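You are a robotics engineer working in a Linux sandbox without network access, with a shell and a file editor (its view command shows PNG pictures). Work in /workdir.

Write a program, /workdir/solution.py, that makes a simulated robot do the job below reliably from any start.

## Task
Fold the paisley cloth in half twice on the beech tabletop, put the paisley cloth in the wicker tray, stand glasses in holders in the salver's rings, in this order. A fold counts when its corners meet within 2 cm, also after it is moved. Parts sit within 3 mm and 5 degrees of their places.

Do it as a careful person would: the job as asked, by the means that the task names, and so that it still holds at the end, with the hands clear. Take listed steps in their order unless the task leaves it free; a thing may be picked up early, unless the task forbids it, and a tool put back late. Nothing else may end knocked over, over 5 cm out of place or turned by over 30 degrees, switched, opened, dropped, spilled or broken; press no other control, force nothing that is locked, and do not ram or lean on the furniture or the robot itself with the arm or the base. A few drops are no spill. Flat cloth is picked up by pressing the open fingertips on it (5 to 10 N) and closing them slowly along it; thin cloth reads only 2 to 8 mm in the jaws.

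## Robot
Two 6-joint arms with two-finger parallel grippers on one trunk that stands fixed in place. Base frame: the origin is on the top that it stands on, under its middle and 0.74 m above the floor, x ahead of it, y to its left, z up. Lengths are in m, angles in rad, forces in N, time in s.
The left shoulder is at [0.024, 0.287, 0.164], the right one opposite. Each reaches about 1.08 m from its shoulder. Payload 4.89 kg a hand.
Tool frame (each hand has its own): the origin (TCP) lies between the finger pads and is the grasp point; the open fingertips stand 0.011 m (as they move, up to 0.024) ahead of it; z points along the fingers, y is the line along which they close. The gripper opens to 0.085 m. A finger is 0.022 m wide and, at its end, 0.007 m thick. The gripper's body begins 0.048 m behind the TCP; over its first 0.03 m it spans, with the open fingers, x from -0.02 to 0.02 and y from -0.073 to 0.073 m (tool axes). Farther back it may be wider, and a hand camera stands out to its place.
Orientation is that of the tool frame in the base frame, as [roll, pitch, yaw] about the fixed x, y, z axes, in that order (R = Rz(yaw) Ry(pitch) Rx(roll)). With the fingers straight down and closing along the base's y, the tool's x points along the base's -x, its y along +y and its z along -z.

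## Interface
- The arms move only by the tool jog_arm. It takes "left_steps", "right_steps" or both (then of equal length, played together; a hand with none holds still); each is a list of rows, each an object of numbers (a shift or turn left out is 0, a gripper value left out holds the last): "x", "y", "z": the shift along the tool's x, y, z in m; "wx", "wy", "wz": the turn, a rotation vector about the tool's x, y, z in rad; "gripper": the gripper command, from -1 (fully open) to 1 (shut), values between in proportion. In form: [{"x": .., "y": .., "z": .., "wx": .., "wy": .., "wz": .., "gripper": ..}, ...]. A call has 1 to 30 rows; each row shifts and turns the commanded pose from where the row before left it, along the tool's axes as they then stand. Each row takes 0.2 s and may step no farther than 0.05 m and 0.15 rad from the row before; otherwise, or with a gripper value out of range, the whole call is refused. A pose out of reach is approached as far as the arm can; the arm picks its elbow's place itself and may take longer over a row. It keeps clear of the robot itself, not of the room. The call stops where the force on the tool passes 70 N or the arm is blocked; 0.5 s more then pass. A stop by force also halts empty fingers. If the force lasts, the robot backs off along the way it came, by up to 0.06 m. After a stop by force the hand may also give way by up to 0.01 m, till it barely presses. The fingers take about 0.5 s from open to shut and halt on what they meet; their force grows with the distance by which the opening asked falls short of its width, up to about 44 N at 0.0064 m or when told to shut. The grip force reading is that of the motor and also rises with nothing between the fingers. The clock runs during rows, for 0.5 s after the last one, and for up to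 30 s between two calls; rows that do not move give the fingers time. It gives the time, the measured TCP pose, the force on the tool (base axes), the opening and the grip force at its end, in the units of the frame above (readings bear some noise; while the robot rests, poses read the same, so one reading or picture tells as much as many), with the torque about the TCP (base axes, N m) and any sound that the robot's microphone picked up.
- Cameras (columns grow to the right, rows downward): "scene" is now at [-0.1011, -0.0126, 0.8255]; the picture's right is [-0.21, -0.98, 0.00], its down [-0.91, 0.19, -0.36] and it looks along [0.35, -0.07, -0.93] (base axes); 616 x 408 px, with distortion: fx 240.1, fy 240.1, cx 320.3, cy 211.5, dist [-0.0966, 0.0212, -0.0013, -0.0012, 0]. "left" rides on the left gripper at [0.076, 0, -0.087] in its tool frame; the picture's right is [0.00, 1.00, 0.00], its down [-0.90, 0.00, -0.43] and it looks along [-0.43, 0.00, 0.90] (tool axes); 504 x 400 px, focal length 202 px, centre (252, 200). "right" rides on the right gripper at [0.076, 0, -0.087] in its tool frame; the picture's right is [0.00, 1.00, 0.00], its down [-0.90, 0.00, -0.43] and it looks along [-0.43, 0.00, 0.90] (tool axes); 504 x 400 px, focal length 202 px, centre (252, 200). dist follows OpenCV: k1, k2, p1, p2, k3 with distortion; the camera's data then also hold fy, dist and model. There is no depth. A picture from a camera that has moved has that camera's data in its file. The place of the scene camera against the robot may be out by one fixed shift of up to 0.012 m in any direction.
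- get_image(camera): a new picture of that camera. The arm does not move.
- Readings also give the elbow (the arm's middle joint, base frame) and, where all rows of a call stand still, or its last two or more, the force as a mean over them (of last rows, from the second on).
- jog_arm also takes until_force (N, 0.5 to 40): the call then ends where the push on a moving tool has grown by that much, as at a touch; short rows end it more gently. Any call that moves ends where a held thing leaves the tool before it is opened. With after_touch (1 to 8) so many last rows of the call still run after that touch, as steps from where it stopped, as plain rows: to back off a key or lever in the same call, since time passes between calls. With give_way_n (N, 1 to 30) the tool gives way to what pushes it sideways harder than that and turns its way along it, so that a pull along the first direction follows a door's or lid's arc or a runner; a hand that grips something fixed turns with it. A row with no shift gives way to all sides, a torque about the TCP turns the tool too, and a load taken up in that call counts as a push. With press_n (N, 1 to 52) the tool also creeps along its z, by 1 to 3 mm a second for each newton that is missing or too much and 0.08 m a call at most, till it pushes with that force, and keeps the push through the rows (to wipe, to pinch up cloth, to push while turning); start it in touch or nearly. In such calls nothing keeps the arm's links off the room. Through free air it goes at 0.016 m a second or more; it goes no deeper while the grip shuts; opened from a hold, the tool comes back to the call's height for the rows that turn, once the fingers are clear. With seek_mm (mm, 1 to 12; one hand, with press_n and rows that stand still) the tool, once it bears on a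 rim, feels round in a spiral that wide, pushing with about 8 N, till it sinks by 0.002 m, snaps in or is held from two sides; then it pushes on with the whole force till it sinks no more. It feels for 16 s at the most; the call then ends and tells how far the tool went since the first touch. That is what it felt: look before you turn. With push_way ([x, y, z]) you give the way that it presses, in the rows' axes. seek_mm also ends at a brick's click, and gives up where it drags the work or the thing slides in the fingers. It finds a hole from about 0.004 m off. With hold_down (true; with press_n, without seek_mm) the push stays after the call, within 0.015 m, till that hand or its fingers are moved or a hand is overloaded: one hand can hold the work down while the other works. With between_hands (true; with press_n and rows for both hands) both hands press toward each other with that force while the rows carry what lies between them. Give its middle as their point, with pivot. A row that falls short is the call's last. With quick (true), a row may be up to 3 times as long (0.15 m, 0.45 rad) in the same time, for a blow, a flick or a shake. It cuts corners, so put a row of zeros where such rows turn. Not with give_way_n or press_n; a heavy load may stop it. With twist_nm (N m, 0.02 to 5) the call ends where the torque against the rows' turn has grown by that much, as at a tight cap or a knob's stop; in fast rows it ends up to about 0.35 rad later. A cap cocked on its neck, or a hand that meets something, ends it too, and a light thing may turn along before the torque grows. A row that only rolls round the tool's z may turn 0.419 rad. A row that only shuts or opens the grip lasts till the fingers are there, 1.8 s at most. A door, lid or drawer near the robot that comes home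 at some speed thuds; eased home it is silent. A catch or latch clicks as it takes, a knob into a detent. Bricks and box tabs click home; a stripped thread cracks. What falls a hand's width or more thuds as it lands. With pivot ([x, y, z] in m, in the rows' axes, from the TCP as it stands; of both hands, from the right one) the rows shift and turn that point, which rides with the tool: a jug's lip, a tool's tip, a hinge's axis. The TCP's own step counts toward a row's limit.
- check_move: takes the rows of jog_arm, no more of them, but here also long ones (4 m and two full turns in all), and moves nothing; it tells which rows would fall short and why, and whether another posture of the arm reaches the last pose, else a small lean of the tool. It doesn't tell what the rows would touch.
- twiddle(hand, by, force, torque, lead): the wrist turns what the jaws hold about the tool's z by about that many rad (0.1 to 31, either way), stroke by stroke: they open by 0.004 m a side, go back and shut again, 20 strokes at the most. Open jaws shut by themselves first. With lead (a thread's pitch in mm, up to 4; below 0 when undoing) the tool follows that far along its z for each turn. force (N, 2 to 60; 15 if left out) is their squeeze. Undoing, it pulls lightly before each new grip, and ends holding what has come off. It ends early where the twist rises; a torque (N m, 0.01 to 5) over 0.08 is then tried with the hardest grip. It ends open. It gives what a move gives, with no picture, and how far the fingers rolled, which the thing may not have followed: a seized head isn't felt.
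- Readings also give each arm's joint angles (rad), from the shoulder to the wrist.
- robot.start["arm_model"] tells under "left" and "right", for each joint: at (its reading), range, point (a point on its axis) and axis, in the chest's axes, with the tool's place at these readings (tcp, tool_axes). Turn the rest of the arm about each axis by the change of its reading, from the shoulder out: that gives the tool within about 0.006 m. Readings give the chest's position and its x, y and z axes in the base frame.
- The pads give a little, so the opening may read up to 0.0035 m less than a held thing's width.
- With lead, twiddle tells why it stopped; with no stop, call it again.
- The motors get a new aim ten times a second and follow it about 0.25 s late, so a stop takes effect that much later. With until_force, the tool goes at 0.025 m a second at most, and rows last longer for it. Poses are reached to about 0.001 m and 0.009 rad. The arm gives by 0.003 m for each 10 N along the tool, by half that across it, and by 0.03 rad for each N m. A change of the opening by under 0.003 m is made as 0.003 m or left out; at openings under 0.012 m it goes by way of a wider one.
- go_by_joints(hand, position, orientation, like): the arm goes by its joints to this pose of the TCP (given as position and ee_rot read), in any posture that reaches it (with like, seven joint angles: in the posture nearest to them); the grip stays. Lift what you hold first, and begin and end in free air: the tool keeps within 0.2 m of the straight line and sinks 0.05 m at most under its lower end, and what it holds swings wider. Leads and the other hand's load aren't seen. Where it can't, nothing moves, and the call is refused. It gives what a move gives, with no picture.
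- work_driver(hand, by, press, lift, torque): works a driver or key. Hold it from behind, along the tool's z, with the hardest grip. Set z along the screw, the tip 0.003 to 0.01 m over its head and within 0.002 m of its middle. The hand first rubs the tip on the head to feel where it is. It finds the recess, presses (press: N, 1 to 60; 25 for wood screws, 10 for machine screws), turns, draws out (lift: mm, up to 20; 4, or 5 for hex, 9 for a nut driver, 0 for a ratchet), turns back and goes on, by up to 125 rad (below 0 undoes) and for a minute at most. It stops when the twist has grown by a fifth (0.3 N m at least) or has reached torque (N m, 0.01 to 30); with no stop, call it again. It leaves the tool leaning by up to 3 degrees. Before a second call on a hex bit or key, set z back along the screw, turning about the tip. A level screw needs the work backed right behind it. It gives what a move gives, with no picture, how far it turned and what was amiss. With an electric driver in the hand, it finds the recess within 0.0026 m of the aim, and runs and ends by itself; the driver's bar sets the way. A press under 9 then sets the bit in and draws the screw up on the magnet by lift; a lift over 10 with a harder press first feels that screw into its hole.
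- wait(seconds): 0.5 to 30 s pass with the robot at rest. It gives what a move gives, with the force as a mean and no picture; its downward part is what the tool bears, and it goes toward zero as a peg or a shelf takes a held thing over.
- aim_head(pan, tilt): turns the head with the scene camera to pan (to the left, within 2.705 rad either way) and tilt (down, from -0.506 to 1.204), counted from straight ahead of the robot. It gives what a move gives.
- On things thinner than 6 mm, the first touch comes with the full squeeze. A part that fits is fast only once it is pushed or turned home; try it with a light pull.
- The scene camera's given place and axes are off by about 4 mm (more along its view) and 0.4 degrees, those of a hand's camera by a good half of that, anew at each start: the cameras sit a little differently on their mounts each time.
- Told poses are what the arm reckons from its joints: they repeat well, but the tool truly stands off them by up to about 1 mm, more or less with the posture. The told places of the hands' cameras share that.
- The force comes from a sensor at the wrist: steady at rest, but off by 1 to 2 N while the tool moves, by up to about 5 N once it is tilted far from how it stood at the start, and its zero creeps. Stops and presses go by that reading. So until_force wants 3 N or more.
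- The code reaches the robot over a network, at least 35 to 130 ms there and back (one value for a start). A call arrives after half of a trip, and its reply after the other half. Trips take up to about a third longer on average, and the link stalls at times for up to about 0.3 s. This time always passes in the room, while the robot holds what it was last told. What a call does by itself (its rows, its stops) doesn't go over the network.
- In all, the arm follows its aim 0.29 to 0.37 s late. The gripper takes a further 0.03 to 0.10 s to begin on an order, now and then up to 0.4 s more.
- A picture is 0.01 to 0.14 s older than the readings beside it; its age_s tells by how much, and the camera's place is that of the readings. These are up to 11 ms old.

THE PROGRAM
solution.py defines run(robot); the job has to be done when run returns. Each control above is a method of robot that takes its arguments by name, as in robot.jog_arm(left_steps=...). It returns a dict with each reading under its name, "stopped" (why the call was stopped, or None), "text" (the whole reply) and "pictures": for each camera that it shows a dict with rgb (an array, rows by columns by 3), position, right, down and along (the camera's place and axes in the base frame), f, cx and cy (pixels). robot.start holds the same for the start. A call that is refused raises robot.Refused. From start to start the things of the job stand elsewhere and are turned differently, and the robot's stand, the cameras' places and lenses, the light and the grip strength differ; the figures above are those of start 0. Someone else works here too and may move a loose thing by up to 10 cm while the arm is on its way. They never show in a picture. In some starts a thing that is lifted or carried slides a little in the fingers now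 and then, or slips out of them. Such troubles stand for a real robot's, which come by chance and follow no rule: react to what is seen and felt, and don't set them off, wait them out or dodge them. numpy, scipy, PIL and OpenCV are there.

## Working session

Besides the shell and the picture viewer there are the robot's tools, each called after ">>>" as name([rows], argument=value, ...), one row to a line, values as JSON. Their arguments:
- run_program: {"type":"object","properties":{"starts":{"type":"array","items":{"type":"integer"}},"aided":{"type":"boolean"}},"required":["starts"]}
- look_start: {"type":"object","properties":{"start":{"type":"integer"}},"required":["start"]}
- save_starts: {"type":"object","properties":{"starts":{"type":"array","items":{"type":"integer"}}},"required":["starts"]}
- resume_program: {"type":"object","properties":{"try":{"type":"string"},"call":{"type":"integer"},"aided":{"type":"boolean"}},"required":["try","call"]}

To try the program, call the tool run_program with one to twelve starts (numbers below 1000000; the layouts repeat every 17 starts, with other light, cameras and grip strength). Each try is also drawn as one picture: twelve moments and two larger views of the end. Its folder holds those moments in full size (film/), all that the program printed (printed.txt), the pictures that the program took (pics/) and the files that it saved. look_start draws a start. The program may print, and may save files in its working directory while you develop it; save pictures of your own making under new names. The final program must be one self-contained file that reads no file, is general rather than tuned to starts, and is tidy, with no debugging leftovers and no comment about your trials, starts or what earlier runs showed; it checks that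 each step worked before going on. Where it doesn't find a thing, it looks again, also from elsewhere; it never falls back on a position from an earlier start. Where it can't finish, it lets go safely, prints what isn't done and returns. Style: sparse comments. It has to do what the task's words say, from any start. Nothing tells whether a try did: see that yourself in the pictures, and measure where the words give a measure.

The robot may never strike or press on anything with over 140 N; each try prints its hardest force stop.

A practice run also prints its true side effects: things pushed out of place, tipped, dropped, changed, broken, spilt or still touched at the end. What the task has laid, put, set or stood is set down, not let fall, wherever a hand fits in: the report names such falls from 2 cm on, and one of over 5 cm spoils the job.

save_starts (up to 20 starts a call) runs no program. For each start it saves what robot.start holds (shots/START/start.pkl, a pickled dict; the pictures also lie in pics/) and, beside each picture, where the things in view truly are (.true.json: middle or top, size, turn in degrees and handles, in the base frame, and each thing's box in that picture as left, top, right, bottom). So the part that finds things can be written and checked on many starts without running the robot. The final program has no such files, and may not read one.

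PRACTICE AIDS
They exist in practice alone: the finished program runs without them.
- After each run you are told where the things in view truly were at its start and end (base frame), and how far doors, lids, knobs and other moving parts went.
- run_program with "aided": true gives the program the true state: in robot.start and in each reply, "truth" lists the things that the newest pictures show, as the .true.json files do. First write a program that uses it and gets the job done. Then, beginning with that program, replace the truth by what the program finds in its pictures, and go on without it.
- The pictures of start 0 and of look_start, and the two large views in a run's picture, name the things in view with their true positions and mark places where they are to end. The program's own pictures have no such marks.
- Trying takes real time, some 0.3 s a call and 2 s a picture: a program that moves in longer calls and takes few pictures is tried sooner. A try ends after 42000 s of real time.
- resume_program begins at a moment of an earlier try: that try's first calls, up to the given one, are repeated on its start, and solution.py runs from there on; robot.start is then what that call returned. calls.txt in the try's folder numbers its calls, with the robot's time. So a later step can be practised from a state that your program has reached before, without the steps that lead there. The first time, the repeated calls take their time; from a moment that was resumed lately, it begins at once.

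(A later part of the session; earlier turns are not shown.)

View /workdir/dev/m.png

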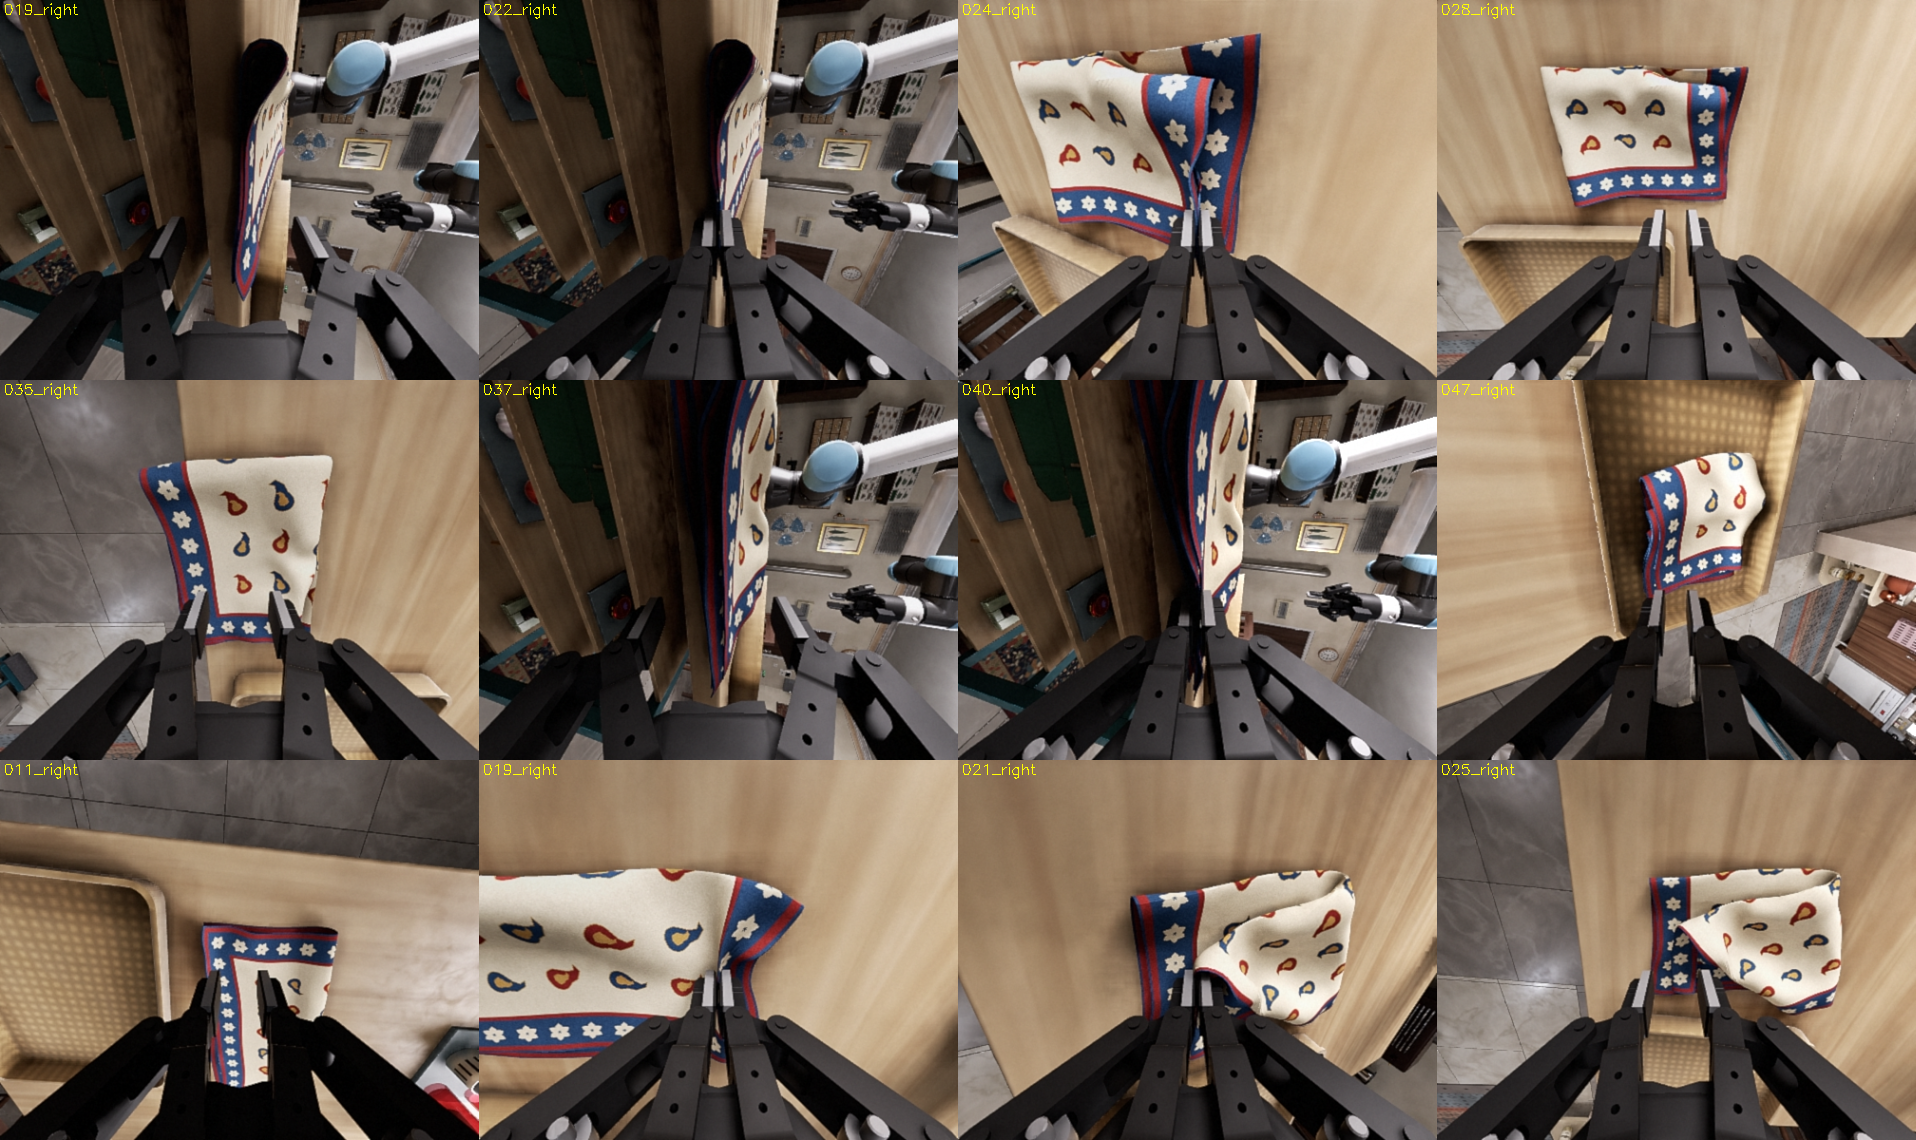

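```bash
cd /workdir && ls dev runs && cat dev/p0_head.py dev/p1_see.py
```

```text
dev:
a.png
cam.py
crop.py
e.py
g0.py
g1.py
g2.py
lib0.py
m.png
m0.png
m1.png
mont.py
p0_head.py
p1_see.py
sh012.pkl
summ.py
t1.py
t2.py
t3.py
t4.py
t5.py
t6.py
tl.py

runs:
002_start1
003_start0
004_start5
005_start13
005_start14
005_start5
005_start6
006_start13
006_start14
007_start13
007_start14
008_start13
008_start14
008_start15
008_start3
008_start5
008_start7
009_start1
009_start13
009_start2
009_start3
009_start4
009_start5
009_start6
009_start7
010_start13
010_start3
010_start4
010_start5
010_start6
010_start7
011_start4
011_start5
012_start0
012_start1
012_start10
012_start11
012_start12
012_start13
012_start2
012_start4
012_start8
013_start1
013_start4
"""Fold the cloth twice, lay it in the tray, then stand the glasses in holders in the salver's rings."""
from dataclasses import dataclass, replace
from functools import cached_property

import cv2
import numpy as np
from scipy.spatial.transform import Rotation

X, Y, Z = np.eye(3)
HANDS = ('left', 'right')

CLOTH = (0.30, 0.40)
TRAY = (0.23, 0.28, 0.035)
RING_PITCH = 0.075
RING_FLOOR = 0.004
BOARD_TOP = 0.008
HOLDER_FLOOR = 0.008
RIM = 0.0228
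HEIGHT = {'holder': 0.040, 'glass': 0.077}
PROFILE = {'holder': [0.0235] * 6, 'glass': [0.0225, 0.0211, 0.0197, 0.0189, 0.0188, 0.0188]}


class Trouble(Exception):
    """A step did not work."""


# ---------------------------------------------------------------- geometry

def unit(v):
    v = np.asarray(v, float)
    return v / np.maximum(np.linalg.norm(v, axis=-1, keepdims=True), 1e-12)


def flat(p):
    return np.asarray(p, float) * [1, 1, 0]


def apart(p, q):
    return np.linalg.norm(flat(np.subtract(p, q)), axis=-1)


def heading(v):
    return np.arctan2(v[1], v[0])


def toward(angle):
    return np.stack([np.cos(angle), np.sin(angle), np.zeros_like(angle)], -1)


def turn(axis, angle):
    return Rotation.from_rotvec(unit(axis) * angle).as_matrix()


def swing(a, b):
    """The shortest rotation that takes direction a to direction b."""
    return Rotation.align_vectors([b], [a])[0].as_matrix()


def down(yaw, lean=0.0):
    """Fingers down with the camera toward yaw; the wrist leans that way by lean."""
    x = toward(yaw)
    return np.column_stack([x, np.cross(x, Z), -Z]) @ turn(Y, -lean)


def grid(*ranges):
    return np.stack(np.meshgrid(*ranges, indexing='ij'), -1).reshape(-1, len(ranges))


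def span(middle, reach, step):
    return middle + np.arange(-reach, reach + step / 2, step)


def chain(points):
    return np.stack([points[..., :-1, :], points[..., 1:, :]], -2)


def circle(radius, count):
    return radius * toward(np.linspace(0, 2 * np.pi, count + 1))


# ---------------------------------------------------------------- pictures

class View:
    """A picture in which points of the room can be looked up."""

    def __init__(self, picture, shift=(0, 0, 0), hand=None):
        self.picture = picture
        self.axes = np.array([picture[k] for k in ('right', 'down', 'along')], float)
        self.origin = np.array(picture['position']) + np.asarray(shift) @ self.axes
        self.rgb = np.asarray(picture['rgb'], np.float32)
        self.clear = self.past_fingers(*hand) if hand else np.ones(self.rgb.shape[:2], np.float32)

    def past_fingers(self, tcp, axes, opening):
        p = self.picture
        row, col = np.indices(self.rgb.shape[:2]) + 0.5
        rays = np.dstack([(col - p['cx']) / p['f'], (row - p['cy']) / p['f'], np.ones_like(col)]) @ self.axes @ axes
        eye = (np.array(p['position']) - tcp) @ axes
        hidden = np.zeros(col.shape, bool)
        for face in (0.013, 0.0, -0.013):
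            hit = eye + rays * ((face - eye[0]) / np.minimum(rays[..., :1], -1e-6))
            gap = opening / 2 - 0.003 - 0.6 * np.maximum(-0.025 - hit[..., 2], 0)
            hidden |= (hit[..., 2] < fingertip(opening) + 0.004) & (abs(hit[..., 1]) > gap) | (hit[..., 2] < -0.042)
        return np.float32(~hidden)

    def pixels(self, points):
        p = self.picture
        q = (points - self.origin) @ self.axes.T
        depth = np.maximum(q[..., 2], 1e-3)
        x, y = np.clip(q[..., 0] / depth, -2, 2), np.clip(q[..., 1] / depth, -2, 2)
        if 'dist' in p:
            k1, k2, p1, p2, k3 = p['dist']
            r = x * x + y * y
            g = 1 + r * (k1 + r * (k2 + r * k3))
            x, y = x * g + 2 * p1 * x * y + p2 * (r + 2 * x * x), y * g + p1 * (r + 2 * y * y) + 2 * p2 * x * y
        return np.stack([p['cx'] + p['f'] * x, p['cy'] + p.get('fy', p['f']) * y], -1).astype(np.float32) - 0.5

    def at(self, image, points):
        return cv2.remap(image, self.pixels(points), None, cv2.INTER_LINEAR)

    @cached_property
    def edges(self):
        """Edge direction as a doubled angle, fading out with contrast, and where the room shows."""
        smooth = cv2.GaussianBlur(np.log(self.rgb + 25), None, 0.7)
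        gx, gy = (cv2.Sobel(smooth, -1, *order, scale=1 / 8) for order in ((1, 0), (0, 1)))
        tensor = np.dstack([(gy * gy - gx * gx).mean(2), -2 * (gx * gy).mean(2), (gx * gx + gy * gy).mean(2)])
        tensor = cv2.GaussianBlur(tensor, None, 0.8)
        strength = tensor[..., 2:] + 1e-9
        field = tensor[..., :2] / (strength + 0.04 * np.sqrt(strength))
        return np.dstack([field * self.clear[..., None], self.clear]).astype(np.float32)

    @cached_property
    def ruby(self):
        r, g, b = cv2.split(cv2.GaussianBlur(np.log(self.rgb + 8), None, 1.0))
        return np.clip((r + b - 2 * g - 0.05) / 0.15, 0, 1) * np.clip((r - b) / 0.1, 0, 1) * self.clear

    @cached_property
    def sheen(self):
        """Channels in which silver and gold stand out."""
        r, g, b = cv2.split(cv2.GaussianBlur(np.log(self.rgb + 20), None, 0.6))
        return {'holder': b, 'glass': 1.5 * (g - b)}

    @cached_property
    def blue(self):
        r, g, b = cv2.split(cv2.GaussianBlur(np.log(self.rgb + 8), None, 0.5))
        return np.clip((b - r - 0.15) / 0.3, 0, 1) * np.clip((b - g - 0.1) / 0.15, 0, 1) * self.clear

    def across(self, image, strokes):
        """An image's values on each stroke and just to either side of it."""
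        ends = self.pixels(strokes)
        middle, run = ends.mean(-2), unit(ends[..., 1, :] - ends[..., 0, :])
        reach = np.maximum(1.8, 0.0025 * self.picture['f'] / np.linalg.norm(strokes[:, :1, 0] - self.origin, axis=-1))
        side = np.float32(run[..., ::-1] * [1, -1] * reach[..., None])
        return [cv2.remap(image, middle + k * side, None, cv2.INTER_LINEAR) for k in (0, 1, -1)]

    def agreement(self, strokes):
        """How well an edge runs along each stroke, and whether that stroke is in sight."""
        ends = self.pixels(strokes)
        dx, dy = np.moveaxis(ends[..., 1, :] - ends[..., 0, :], -1, 0)
        cos, sin, seen = np.moveaxis(cv2.remap(self.edges, ends.mean(-2), None, cv2.INTER_LINEAR), -1, 0)
        return (cos * (dx * dx - dy * dy) + 2 * sin * dx * dy) / (dx * dx + dy * dy + 1e-9), seen


def fingertip(opening):
    return np.interp(opening, [0, 0.02, 0.04, 0.06, 0.085], [0.0245, 0.0242, 0.0228, 0.019, 0.011])


def match(views, model, poses):
    """How far the views confirm a model's outline, for each pose: 0 is chance, 1 a perfect drawing."""
    scores = []
    for part in np.array_split(poses, len(poses) // 4000 + 1):
        total = sight = 0
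        for view in views:
            strokes, weight = model(part, view.origin)
            agree, shown = view.agreement(strokes)
            total = total + (weight * (agree - 0.15 * shown)).mean(1)
            sight = sight + shown.mean(1)
        scores.append(total / np.maximum(sight, 0.75))
    return np.concatenate(scores)


def refine(score, pose, spread, rounds=14):
    """Cross-entropy search for the best pose near a guess."""
    noise = np.random.default_rng(0).normal(size=(rounds, 240, len(pose)))
    pose, spread = np.array(pose, float), np.array(spread, float)
    shape = np.eye(len(pose))
    for step in noise:
        offsets = step @ np.linalg.cholesky(shape).T
        best = offsets[np.argsort(-score(pose + offsets * spread))[:24]]
        pose = pose + best.mean(0) * spread
        shape = 0.3 * shape + 0.7 * best.T @ best / len(best)
    return pose, float(score(pose[None])[0])


def peaks(poses, scores, count, spacing):
    found = []
    for _ in range(count):
        k = np.argmax(scores)
        found.append(poses[k])
        scores = np.where(apart(poses[:, :3], poses[k, :3]) < spacing, -9, scores)
    return found


def rigid(strokes):
    """Model of a thing that stands level; its pose is x, y, z, yaw."""
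    def model(poses, eye):
        x = toward(poses[:, 3])
        axes = np.stack([x, np.cross(Z, x), np.broadcast_to(Z, x.shape)], 1)
        placed = strokes.reshape(-1, 3) @ axes + poses[:, None, :3]
        return placed.reshape(len(poses), -1, 2, 3), 1.0
    return model


def oval(a, b, power, count):
    angle = np.linspace(0, 2 * np.pi, count + 1)
    ray = toward(angle)
    return ray * [a, b, 0] / (abs(ray) ** power).sum(1, keepdims=True) ** (1 / power)


def ring_row(radius, z, count):
    return np.concatenate([chain(circle(radius, count) + [k * RING_PITCH, 0, z]) for k in (-1, 0, 1)])


RING_ROW = rigid(ring_row(0.027, 0.008, 12))
RING_MIDDLES, RING_SPOKES = rigid(ring_row(0, 0, 24)), rigid(ring_row(1, 0, 24))
SALVER_RIM = rigid(chain(oval(0.119, 0.0524, 3.0, 36) + 0.008 * Z))


def salver_model(poses, eye):
    """A ring shows the foot of its wall on one side and the top on the other."""
    middle = RING_MIDDLES(poses, eye)[0]
    spoke = RING_SPOKES(poses, eye)[0] - middle
    near = ((eye - middle) * spoke).sum(-1, keepdims=True).mean(-2, keepdims=True) > 0.026
    outer = middle + 0.0286 * spoke + np.where(near, RING_FLOOR, 0.0113) * Z
    inner = middle + 0.0242 * spoke + np.where(near, 0.008, RING_FLOOR) * Z
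    return np.concatenate([outer, inner, SALVER_RIM(poses, eye)[0]], 1), 1.0


def cup_outline(kind, poses, eye):
    """Rim and silhouette of a cup posed by the middle of its rim and its axis, and how much wall shows."""
    top, axis = poses[:, None, :3], unit(poses[:, None, 3:6])
    sight = eye - top
    sight = sight - axis * (sight * axis).sum(-1, keepdims=True)
    distance = np.linalg.norm(sight, axis=-1, keepdims=True) + 1e-9
    x = sight / distance
    y = np.cross(axis, x)
    graze = np.arccos(np.minimum(RIM / distance, 1))

    def around(depth, radius, angle):
        return chain(top - depth * axis + radius * (np.cos(angle) * x + np.sin(angle) * y))
    depth, radius = np.linspace(0.004, HEIGHT[kind], 6)[:, None], np.array(PROFILE[kind])[:, None]
    wall = [around(depth, radius, graze), around(depth[-1], radius[-1], graze * np.linspace(1, -1, 7)[:, None]),
            around(depth[::-1], radius[::-1], -graze)]
    rim = around(0, RIM, np.linspace(0, 2 * np.pi, 25)[:, None])
    return rim, np.concatenate(wall, 1), np.clip(distance[:, 0, 0] / RIM - 1.2, 0, 1)


@dataclass
class Cup:
    kind: str
    top: np.ndarray
    axis: np.ndarray
    score: float
    handle: np.ndarray = None

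    @property
    def foot(self):
        return self.top - HEIGHT[self.kind] * self.axis

    @property
    def middle(self):
        return (self.top + self.foot) / 2

    @property
    def tilt(self):
        return np.degrees(np.arccos(np.clip(self.axis[2], -1, 1)))


def cup_score(views, kind, poses):
    """Evidence for a cup: a thin shining rim, the edges of its wall, and ruby inside only if it is a glass."""
    total = sight = 0
    body = poses[:, None, :3] - unit(poses[:, None, 3:6]) * np.linspace(0.1, 0.5, 4)[:, None] * HEIGHT[kind]
    for view in views:
        rim, wall, sideways = cup_outline(kind, poses, view.origin)
        agree, shown = view.agreement(rim)
        here, one, other = view.across(view.sheen[kind], rim)
        rise = np.stack([here - one, here - other])
        score = (0.2 * agree + shown * (rise / (abs(rise) + 0.12)).mean(0)).mean(1)
        score += 0.25 * sideways * (view.agreement(wall)[0].mean(1) - 0.15)
        ruby = view.at(view.ruby, body).mean(1)
        if kind == 'glass':
            _, one, other = view.across(view.ruby, wall)
            score += 0.4 * sideways * (abs((one - other).mean(1)) - 0.2)
            ruby = view.at(view.clear, body).mean(1) - ruby
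        total, sight = total + score - 0.4 * ruby, sight + shown.mean(1)
    return total / np.maximum(sight, 0.75)


def resting_score(views, kind, poses):
    """A cup that is not held has its lowest point near the table."""
    rise = poses[:, 5]
    slant = np.sqrt(np.maximum(1 - rise ** 2, 0))
    lowest = poses[:, 2] - np.maximum(HEIGHT[kind] * rise + PROFILE[kind][-1] * slant, RIM * slant)
    highest = np.where(rise > 0.99, RING_FLOOR + HOLDER_FLOOR, 0.004)
    return cup_score(views, kind, poses) - 30 * np.maximum(np.maximum(-lowest, lowest - highest) - 0.001, 0)


def fit_cup(views, kind, top, axis):
    sides = np.linalg.svd(axis[None])[2][1:]

    def fit(start, rock):
        def poses(x):
            return np.c_[x[:, :3], unit(axis + x[:, 3:] @ sides)]
        best, score = refine(lambda x: resting_score(views, kind, poses(x)), np.r_[start, 0, 0], [0.003] * 3 + [rock] * 2)
        return Cup(kind, best[:3], poses(best[None])[0, 3:], score)
    straight = fit(top, 0)
    rocked = fit(straight.top, 0.18)
    return rocked if axis[2] < 0.99 or rocked.score > straight.score + 0.05 else straight


def find_cups(views, kind, middle, reach, lying=False):
    places = grid(span(middle[0], reach, 0.003), span(middle[1], reach, 0.003), [HEIGHT[kind] + 0.006])
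    poses = np.c_[places, np.broadcast_to(Z, places.shape)]
    if lying:
        places = grid(span(middle[0], reach, 0.004), span(middle[1], reach, 0.004), [0.023])
        if kind == 'glass':
            places = places[np.max([view.at(view.ruby, places[:, None][:32000])[:, 0] for view in views], 0) > 0.7]
        axes = np.tile(toward(np.radians(np.arange(0, 360, 12))), (len(places), 1))
        poses = np.c_[np.repeat(places, 30, 0) + axes * HEIGHT[kind] / 2, axes]
    if not len(poses):
        return []
    return [fit_cup(views, kind, pose[:3], pose[3:]) for pose in peaks(poses, np.concatenate([cup_score(views, kind, part) for part in np.array_split(poses, len(poses) // 4000 + 1)]), 7, 0.02)]


def distinct(cups, least):
    kept = []
    for cup in sorted(cups, key=lambda c: -c.score):
        if cup.score > least and all(apart(cup.middle, other.middle) > 0.035 for other in kept):
            kept.append(cup)
    return kept
```

```bash
cd /workdir && cat dev/lib0.py dev/e.py dev/g1.py dev/tl.py dev/cam.py
```

```text
import numpy as np, time
from scipy.spatial.transform import Rotation as Rot
np.set_printoptions(suppress=True, precision=4, linewidth=160)
Z = np.array([0, 0, 1.0])
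def unit(v): return np.asarray(v, float) / np.linalg.norm(v)
def rot(axis, a): return Rot.from_rotvec(unit(axis) * a).as_matrix()
def down(yaw):
    c, s = np.cos(yaw), np.sin(yaw)
    return np.array([[c, s, 0], [s, -c, 0], [0, 0, -1.0]])
def hd(v): return np.arctan2(v[1], v[0])
def grip(w): return float(np.clip(1 - 2 * w / 0.085, -1, 1))
KEYS = ('x', 'y', 'z', 'wx', 'wy', 'wz')
class Bot:
    def __init__(s, robot):
        s.r = robot; s.last = robot.start
    def pose(s, h):
        return np.array(s.last[h+'_position']), Rot.from_euler('xyz', s.last[h+'_ee_rot']).as_matrix()
    def jog(s, **k):
        s.last = s.r.jog_arm(**k)
        if s.last['stopped']: print('STOP', s.last['stopped'])
        return s.last
    def path(s, ways, step=0.045, turn=0.14, **kw):
        cur = {h: s.pose(h) for h in ways}; rows = {h: [] for h in ways}
        for k in range(len(next(iter(ways.values())))):
            n = 1
            for h in ways:
                p, R = ways[h][k][:2]
                n = max(n, np.ceil(np.linalg.norm(p-cur[h][0])/step), np.ceil(Rot.from_matrix(cur[h][1].T@R).magnitude()/turn))
            for h in ways:
                p, R = ways[h][k][:2]; p0, R0 = cur[h]
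                w = Rot.from_matrix(R0.T @ R).as_rotvec()
                for i in range(int(n)):
                    d = (R0 @ Rot.from_rotvec(w*i/n).as_matrix()).T @ (p-p0)/n
                    rows[h].append(dict(zip(KEYS, map(float, [*d, *(w/n)]))))
                    if len(ways[h][k]) > 2: rows[h][-1]['gripper'] = grip(ways[h][k][2])
                cur[h] = (np.array(p, float), R)
        for i in range(0, len(rows[h]), 30):
            if s.jog(**{h+'_steps': rows[h][i:i+30] for h in ways}, **kw)['stopped']: return
        for h in ways:
            e = np.linalg.norm(s.pose(h)[0]-cur[h][0])
            if e > 0.005 and 'press_n' not in kw: print('SHORT', h, round(e,4), s.last['text'].split('time:')[0][:300], s.last['text'].split('head pan')[-1][:300])
    def move(s, h, p, R=None, w=None, **kw):
        if R is None: R = s.pose(h)[1]
        s.path({h: [(np.array(p, float), R) + (() if w is None else (w,))]}, **kw)
    def st(s, h, tag=''):
        L = s.last
        print(tag, h, 't', L['time'], 'p', L[h+'_position'], 'F', L[h+'_force'], 'w', L[h+'_grip_width'], 'gf', L[h+'_finger_force'])
    def things(s, name):
        t = s.last['truth']
        if isinstance(t, dict): t = t['things']
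        return [x for x in t if x['name'] == name]
    def corners(s):
        return np.array(s.things('paisley cloth')[0]['own_corners'])
    def pic(s, c):
        r = s.r.get_image(camera=c)
        if 'truth' in r: s.last = dict(s.last, truth=r['truth'])
        return r['pictures'][c]

import pickle
def which(robot):
    key = {0:0.5408,1:0.5545,2:0.6435,3:0.6349,4:0.5612,5:0.5485,6:0.5448,7:0.558,8:0.537,9:0.555,10:0.5659,11:0.543,12:0.6051,13:0.5303,14:0.6206,15:0.5313,16:0.5606}
    return min(key, key=lambda k: abs(key[k]-robot.start['left_position'][0]))
HS = ('left', 'right')
def tipoff(w): return np.interp(w, [0, 0.02, 0.04, 0.06, 0.085], [0.0245, 0.0242, 0.0228, 0.019, 0.011])
def pinch2(b, P, Rs, w, F=7, z=0.005):
    b.path({h: [(np.r_[P[h][:2], 0.10], Rs[h], w), (np.r_[P[h][:2], z+0.011*abs(Rs[h][2,0])]-tipoff(w)*Rs[h][:,2], Rs[h], w)] for h in P})
    n = int(round(w/0.005))
    b.jog(**{h+'_steps': [{}]*4 for h in P}, press_n=F)
    z0 = [b.last[h+'_position'][2] for h in P]; t0 = b.last['time']
    b.jog(**{h+'_steps': [{'gripper': grip(w*(1-(i+1)/n))} for i in range(n)]+[{}] for h in P}, press_n=F)
    print('pinch', z0, round(b.last['time']-t0, 1), [b.last[h+'_grip_width'] for h in P])
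def rel(b, tag, d, s):
    c = b.corners(); print(tag, '|'.join(' '.join(map(str, r)) for r in np.round(1000*np.c_[c@d, c@s, c[:, 2]]).astype(int)))
def carry(b, E, Rs, d, tilt, hz=0.40, z1=0.010):
    ax = np.cross(Z, d); ways = {h: [] for h in E}
    for h in E:
        p, R = b.pose(h); a = (p+0.024*R[:,2])*[1,1,0]; e = E[h]*[1,1,0]; L = np.linalg.norm(e-a)
        for s in np.linspace(0, 1, 17)[1:]:
            R = rot(ax, np.radians(tilt)*s) @ Rs[h]
            ways[h].append((a + (e-a)*s + (0.002 + (z1-0.002)*s + L*hz*np.sin(np.pi*s)+0.011*abs(R[2,0]))*Z - 0.024*R[:, 2], R))
    b.path(ways)
    print('w', [b.last[h+'_grip_width'] for h in E], 'tips', [int(1000*(b.pose(h)[0]+0.024*b.pose(h)[1][:,2])@d) for h in E])
def release(b, Rs, d, w, sweep):
    b.path({h: [(*b.pose(h), w)] for h in Rs})
    b.path({h: [(b.pose(h)[0]+0.004*Z+sweep*d, b.pose(h)[1]), (b.pose(h)[0]+0.05*Z+sweep*d, b.pose(h)[1]), (b.pose(h)[0]+0.08*Z, Rs[h])] for h in Rs}, step=0.025)


U = unit([1, 1, 0]); V = unit([-1, 1, 0]); EDGE = -0.44
def flat(p): return np.array([p[0], p[1], 0.0])
def tip(p, R): return (p-0.0245*R[:, 2], R)
def slide(b, h, p, yaw, q, yaw2, w, F, z):
    R = down(yaw)
    b.path({h: [(flat(p)+0.09*Z, R, w), (flat(p)+(tipoff(w)+z)*Z, R, w)]})
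    b.jog(**{h+'_steps': [{}]*5}, press_n=F)
    z = b.pose(h)[0][2]
    b.path({h: [(flat(p+(q-p)*s)+z*Z, down(yaw+(yaw2-yaw)*s)) for s in (0.5, 1)]}, step=0.015, turn=0.1, press_n=F)
    b.move(h, b.pose(h)[0]+0.07*Z)
def clamp(b, uu, th):
    R = rot(U, np.radians(th))@down(hd(-U)); T = uu*U+(EDGE-0.005)*V
    b.path({'right': [(*tip(T-0.09*V+0.08*Z, R), 0.07), (*tip(T-0.07*V-0.003*Z, R), 0.07), tip(T-0.003*Z, R)]})
    b.pic('right')
    b.path({'right': [(*tip(T+0.002*Z, R), 0.03), (*tip(T+0.003*Z, R), 0.0), tip(T+0.003*Z, R)]})
    print('clamp', b.last['right_grip_width'], b.last['right_force'], b.last['right_joint angles']); b.pic('right')
    return T, R
def run(robot):
    b = Bot(robot); k = which(robot)
    w, ce = 0.046, 0.015
    F, over, th, off2, tl = {3: (4, .035, 70, .04, 35), 4: (7, .035, 70, .055, 35), 5: (4, .03, 75, .04, 25), 6: (3, .04, 65, .04, 35), 7: (5, .03, 70, .07, 35), 13: (5, .035, 75, .03, 35)}[k]
    c = b.corners(); u = unit(c[1]-c[0]); v = unit(c[3]-c[0])
    d = u; src = dict(right=0, left=3); dst = dict(right=1, left=2); ins = dict(right=v, left=-v)
    R0 = dict(right=down(hd(-v)), left=down(hd(v)))
    Rs = {h: rot(v, -0.04)@R0[h] for h in HS}
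    P = lambda h: b.corners()[src[h]] + 0.02*ins[h] + ce*d
    b.path({h: [(np.r_[P(h)[:2], 0.2], Rs[h])] for h in HS})
    hs = HS
    for _ in range(3):
        pinch2(b, {h: P(h) for h in hs}, Rs, w)
        hs = [h for h in HS if b.last[h+'_grip_width'] < 0.0012]
        if not hs: break
        b.path({h: [(b.pose(h)[0]+0.04*Z, Rs[h])] for h in hs})
    c = b.corners()
    E = {h: c[dst[h]] + 0.014*ins[h] - (ce+w/2-0.008)*d for h in HS}
    carry(b, E, Rs, d, 25, z1=0.012)
    release(b, R0, d, 0.025, 0.015); rel(b, 'fold1', U, V)
    b.move('left', [0.45, 0.45, 0.25])
    c = b.corners(); e = flat(c[0]+c[1])/2; v = unit(flat(c[2]+c[3])/2-e); u = np.cross(v, Z)
    p = e-0.07*u+0.085*v; ue = min(e@U, robot.start['truth'][-1]['centre']@U-0.16)
    slide(b, 'right', p, hd(-v), (ue-0.07)*U+(EDGE-over+0.085)*V, hd(-v)+np.arctan2(v@U, v@V), 0.07, F, 0.008); rel(b, 'slid', U, V)
    T, R = clamp(b, ue-off2, th); rel(b, 'clamped', U, V)
    c = b.corners(); e = flat(c[2]+c[3])/2-off2*U-(over-0.008)*V; L = np.linalg.norm(e-T)
    b.path({'right': [tip(T+(e-T)*s+(0.003+0.014*s+0.42*L*np.sin(np.pi*s))*Z, rot(U, -np.radians(th+tl)*s)@R) for s in np.linspace(0, 1, 19)[1:]]})
    rel(b, 'carried', U, V); b.pic('right')
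    p, R = b.pose('right')
    b.path({'right': [(p, R, 0.014), (p+0.035*V+0.005*Z, R), (p+0.05*V+0.06*Z, R)]}, step=0.02)
    b.move('right', p+0.10*Z-0.05*V, down(hd(-U)))
    rel(b, 'fold2', U, V); b.pic('right')
    c = b.corners(); m = flat(c.mean(0))-0.075*U-0.095*V
    q = (ue-0.12)*U+(EDGE-over+0.075)*V
    slide(b, 'right', m+0.01*U, hd(-V), q-0.01*V, hd(-V)-np.pi/2, 0.04, F, 0.014) if k in (3, 4, 5) else slide(b, 'right', m+0.01*U, hd(-U), q-0.01*V, hd(-U)-np.pi/2, 0.08, F, 0.014)
    rel(b, 'slid', U, V); b.pic('right')
    c = b.corners(); oc = 0.065
    T, R = clamp(b, c.mean(0)@U-oc, th); rel(b, 'clamped', U, V)
    t = [x for x in robot.start['truth'] if x['name'] == 'wicker tray'][0]
    C = flat(t['centre']); a = np.radians(t['yaw']); tu = np.array([np.cos(a), np.sin(a), 0]); tv = np.cross(Z, tu)
    lean = lambda x: rot(tv, -np.radians(x))@down(hd(tv))
    l = 0.125; e = C-(0.1-oc)*tv-0.04*tu
    b.path({'right': [tip(T+0.06*Z, rot(U, -0.3)@R), tip(T+0.19*Z+0.08*V, rot(U, -0.5)@R), tip(e+0.20*Z-0.05*tu, lean(45)), tip(e+0.19*Z+l*tu, lean(50))]}, step=0.03)
    rel(b, 'hang', U, V); b.pic('scene')
    b.path({'right': [tip(e+(l+0.01)*Z+l*tu, lean(50)), tip(e+(0.55*l+0.02)*Z+0.45*l*tu, lean(35)), tip(e+0.018*Z, lean(25))]}, step=0.02)
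    rel(b, 'laid', U, V); p, R = b.pose('right')
    b.path({'right': [(p, R, 0.014), (p-0.015*tu+0.015*Z, R), (p-0.04*tu+0.10*Z, R)]}, step=0.02); rel(b, 'tray', U, V); b.pic('right')

import pickle
U = unit([1, 1, 0]); V = unit([-1, 1, 0])
def which(robot):
    key = {0:0.5408,1:0.5545,2:0.6435,3:0.6349,4:0.5612,5:0.5485,6:0.5448,7:0.558,8:0.537,9:0.555,10:0.5659,11:0.543,12:0.6051,13:0.5303,14:0.6206,15:0.5313,16:0.5606}
    return min(key, key=lambda k: abs(key[k]-robot.start['left_position'][0]))
def rowsfor(p0, R0, ways):
    rows = []
    for p, R in ways:
        rows.append(dict(zip(KEYS, map(float, [*(R0.T@(p-p0)), *Rot.from_matrix(R0.T@R).as_rotvec()])))); p0, R0 = p, R
    return rows
def flat(p): return np.array([p[0], p[1], 0.0])
def tool(yaw, tl=0): return down(yaw)@rot([0, 1, 0], -np.radians(tl))
LOG = []
def snap(b, tag, cam='left'):
    b.pic(cam); LOG.append(dict(tag=tag, cam=cam, truth=b.last['truth'], pose=b.pose('left'), w=b.last['left_grip_width']))
    pickle.dump(LOG, open('log.pkl', 'wb'))
def near(b, name, p): return min(b.things(name), key=lambda t: np.linalg.norm(flat(t['centre'])-flat(p)))
def run(robot):
    b = Bot(robot); k = which(robot); h = 'left'
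    B = np.array([0.06, -0.42, 0]); ang = np.radians([0, -30, -60, -90, -120, -143])
    b.path({'right': [(B+0.36*np.array([np.cos(t), np.sin(t), 0])+0.3*Z, down(np.pi+t)) for t in ang], 'left': [([0.45, 0.4, 0.3], down(np.pi*(1-i/8))) for i in range(6)]})
    print(b.last['right_joint angles']); snap(b, 'scene', 'scene')
    s = b.things('tea salver')[0]; a = np.radians(s['yaw']); su = np.array([np.cos(a), np.sin(a), 0]); C = flat(s['centre'])
    hs = sorted(b.things('silver glass holder'), key=lambda t: t['centre']@U); gs = sorted(b.things('ruby glass'), key=lambda t: t['centre']@U)
    M = flat(np.mean([t['centre'] for t in hs], 0))
    def view(p, yaw, dist, off=0.076): b.move(h, p+(dist-0.087)*Z-off*down(yaw)[:, 0], down(yaw))
    b.move(h, [0.36, 0.05, 0.3], down(1.2))
    view(M, 0.8, 0.36, 0.03); snap(b, 'over0')
    view(M, 2.3, 0.30, 0.03); snap(b, 'over1')
    for i, y in enumerate((3.7, 2.36, 0.9, -0.6)):
        p = C+0.03*su+(0.06*su if y < 1 and y > 0 else 0)
        view(p, y, 0.22, 0.03); snap(b, f'cal{i}')
    p0, R0 = b.pose(h); ring = [C+(i-1)*0.075*su for i in range(3)]; Y = a-np.pi/4
    ok = [tl for tl in (0, 5, 10, 15, 20, 25, 30) if 'every' in robot.check_move(left_steps=rowsfor(p0, R0, [(ring[0]+0.14*Z, tool(Y, tl)), (ring[0]+0.04*Z, tool(Y, tl))]))['text']]
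    print('R', round(np.linalg.norm(ring[0]-B), 3), ok)
    for t in hs+gs:
        if t['tilt'] > 3:
            c = np.array(t['centre'])
            for j, (y, off) in enumerate(((0.0, 0.076), (0.8, 0.0), (2.36, 0.0))):
                view(c, y, 0.19, off); snap(b, f'odd{j}')
    shut = 0.0 if k % 2 else 0.042
    def shift(name, t, yaw, tl, zg, dst, zd, tag):
        c = flat(t['centre']); R = tool(yaw, tl)
        b.path({h: [(flat(b.pose(h)[0])+0.15*Z, b.pose(h)[1]), (c+0.15*Z, R, 0.085), (c+(zg+0.06)*Z, R)]}); snap(b, tag+'pre')
        b.path({h: [(c+(zg+0.05)*Z, R, 0.064), (c+zg*Z, R)]}, step=0.02)
        b.jog(left_steps=[{'gripper': grip(0.052)}, {'gripper': grip(shut)}, {}]); w, f = b.last['left_grip_width'], b.last['left_finger_force']
        snap(b, tag+'held')
        R2 = tool(Y, tl); up = 0.065
        b.path({h: [(c+(zg+up)*Z, R), (dst+(zd+up)*Z, R2)]}, step=0.03); snap(b, tag+'hover')
        b.move(h, dst+(zd+(0.014 if tag[0] == 'h' else 0.045))*Z, R2, step=0.02)
        b.move(h, dst+(zd-0.004)*Z, R2, step=0.004, until_force=4)
        p = b.pose(h)[0]; F = b.last['left_force']
        b.path({h: [(p, R2, 0.062), (p, R2), (p+0.07*Z, R2)]}, step=0.02); snap(b, tag+'post')
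        t = near(b, name, dst)
        print(tag, w, f, 'z', round(p[2]-zd, 4), F, np.round(1000*(flat(t['centre'])-dst))[:2], t['foot_top_z'], t['tilt'], t['yaw'])
    for i in range(3):
        tl = 0 if i or 0 in ok else ok[min(1, len(ok)-1)]
        if k == 13: tl = 20
        if hs[i]['tilt'] > 3: continue
        shift('silver glass holder', hs[i], np.radians(hs[i]['yaw'])-np.pi/4, tl, 0.046, ring[i], 0.042, f'h{i}')
        if gs[i]['tilt'] > 3: continue
        shift('ruby glass', gs[i], 0.0, tl, 0.081, ring[i], 0.080, f'g{i}')
    view(C+0.03*su, 2.36, 0.26, 0.03); snap(b, 'end')
import sys,time; sys.path.insert(0,'/workdir/dev')
import cam
from cam import load,runlog,true_cups,zoom,sheet,proj
for f in ('p0_head','p1_see'): exec(open(f'/workdir/dev/{f}.py').read())
def mkview(l,shift=(0,0,0)):
    d=load(l['file']); return View(d,shift,None if l['cam']=='scene' else (*l['pose'],l['w']))
def truth(l,name): return [t for t in l['truth'] if t['name']==name]
import json,cv2,numpy as np
np.set_printoptions(suppress=True,precision=4,linewidth=160)
def load(f):
    f=f[:-4] if f.endswith('.png') else f
    d=json.load(open(f+'.json')); d['rgb']=cv2.imread(f+'.png')[:,:,::-1].copy(); return d
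def proj(d,P):
    R=np.array([d['right'],d['down'],d['along']]); q=(np.asarray(P)-d['position'])@R.T
    x,y=q[...,0]/q[...,2],q[...,1]/q[...,2]
    if 'dist' in d:
        k1,k2,p1,p2,k3=d['dist']; r=x*x+y*y; g=1+r*(k1+r*(k2+r*k3))
        x,y=x*g+2*p1*x*y+p2*(r+2*x*x),y*g+p1*(r+2*y*y)+2*p2*x*y
    return np.stack([d['cx']+d['f']*x,d['cy']+d.get('fy',d['f'])*y],-1)
def ortho(d,c,a,w,h,z,res):
    u=np.array([np.cos(a),np.sin(a),0]);v=np.array([-u[1],u[0],0])
    X,Y=np.meshgrid(np.arange(-w/2,w/2,res),np.arange(h/2,-h/2,-res))
    p=proj(d,np.array([c[0],c[1],z])+X[...,None]*u+Y[...,None]*v).astype(np.float32)
    return cv2.remap(d['rgb'],p[...,0]-0.5,p[...,1]-0.5,cv2.INTER_CUBIC)
import pickle,glob
def runlog(d):
    L=pickle.load(open(d+'/log.pkl','rb')); fs=sorted(f for f in glob.glob(d+'/pics/*.png') if '/000_' not in f)
    for l,f in zip(L,fs): l['file']=f
    return L
def true_cups(truth):
    out=[]
    for t in truth:
        c=np.array(t.get('centre',[0,0,0]),float)
        if t['name']=='silver glass holder':
            a=np.radians(t['yaw']); c=c+0.0125*np.array([-np.sin(a),np.cos(a),0]); out.append(('holder',c+[0,0,0.021],t))
        if t['name']=='ruby glass': out.append(('glass',c+[0,0,0.039],t))
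    return out
def circ(c,r,n=60):
    t=np.linspace(0,2*np.pi,n,endpoint=False); return np.asarray(c)+r*np.c_[np.cos(t),np.sin(t),0*t]
def zoom(d,c,half,sc,curves=()):
    p=proj(d,c); M=np.array([[sc,0,(half-p[0])*sc+sc/2-0.5],[0,sc,(half-p[1])*sc+sc/2-0.5]])
    im=cv2.warpAffine(d['rgb'],M,(int(2*half*sc),int(2*half*sc)),flags=cv2.INTER_CUBIC)
    for P in curves:
        for q in (proj(d,P)-p+half)*sc: cv2.circle(im,(int(q[0]),int(q[1])),1,(0,255,0),-1)
    return im
def sheet(ims,cols,out='dev/m.png'):
    ims=list(ims); ims+= [ims[0]*0]*(-len(ims)%cols)
    cv2.imwrite(out,np.vstack([np.hstack(ims[i:i+cols]) for i in range(0,len(ims),cols)])[:,:,::-1])
```

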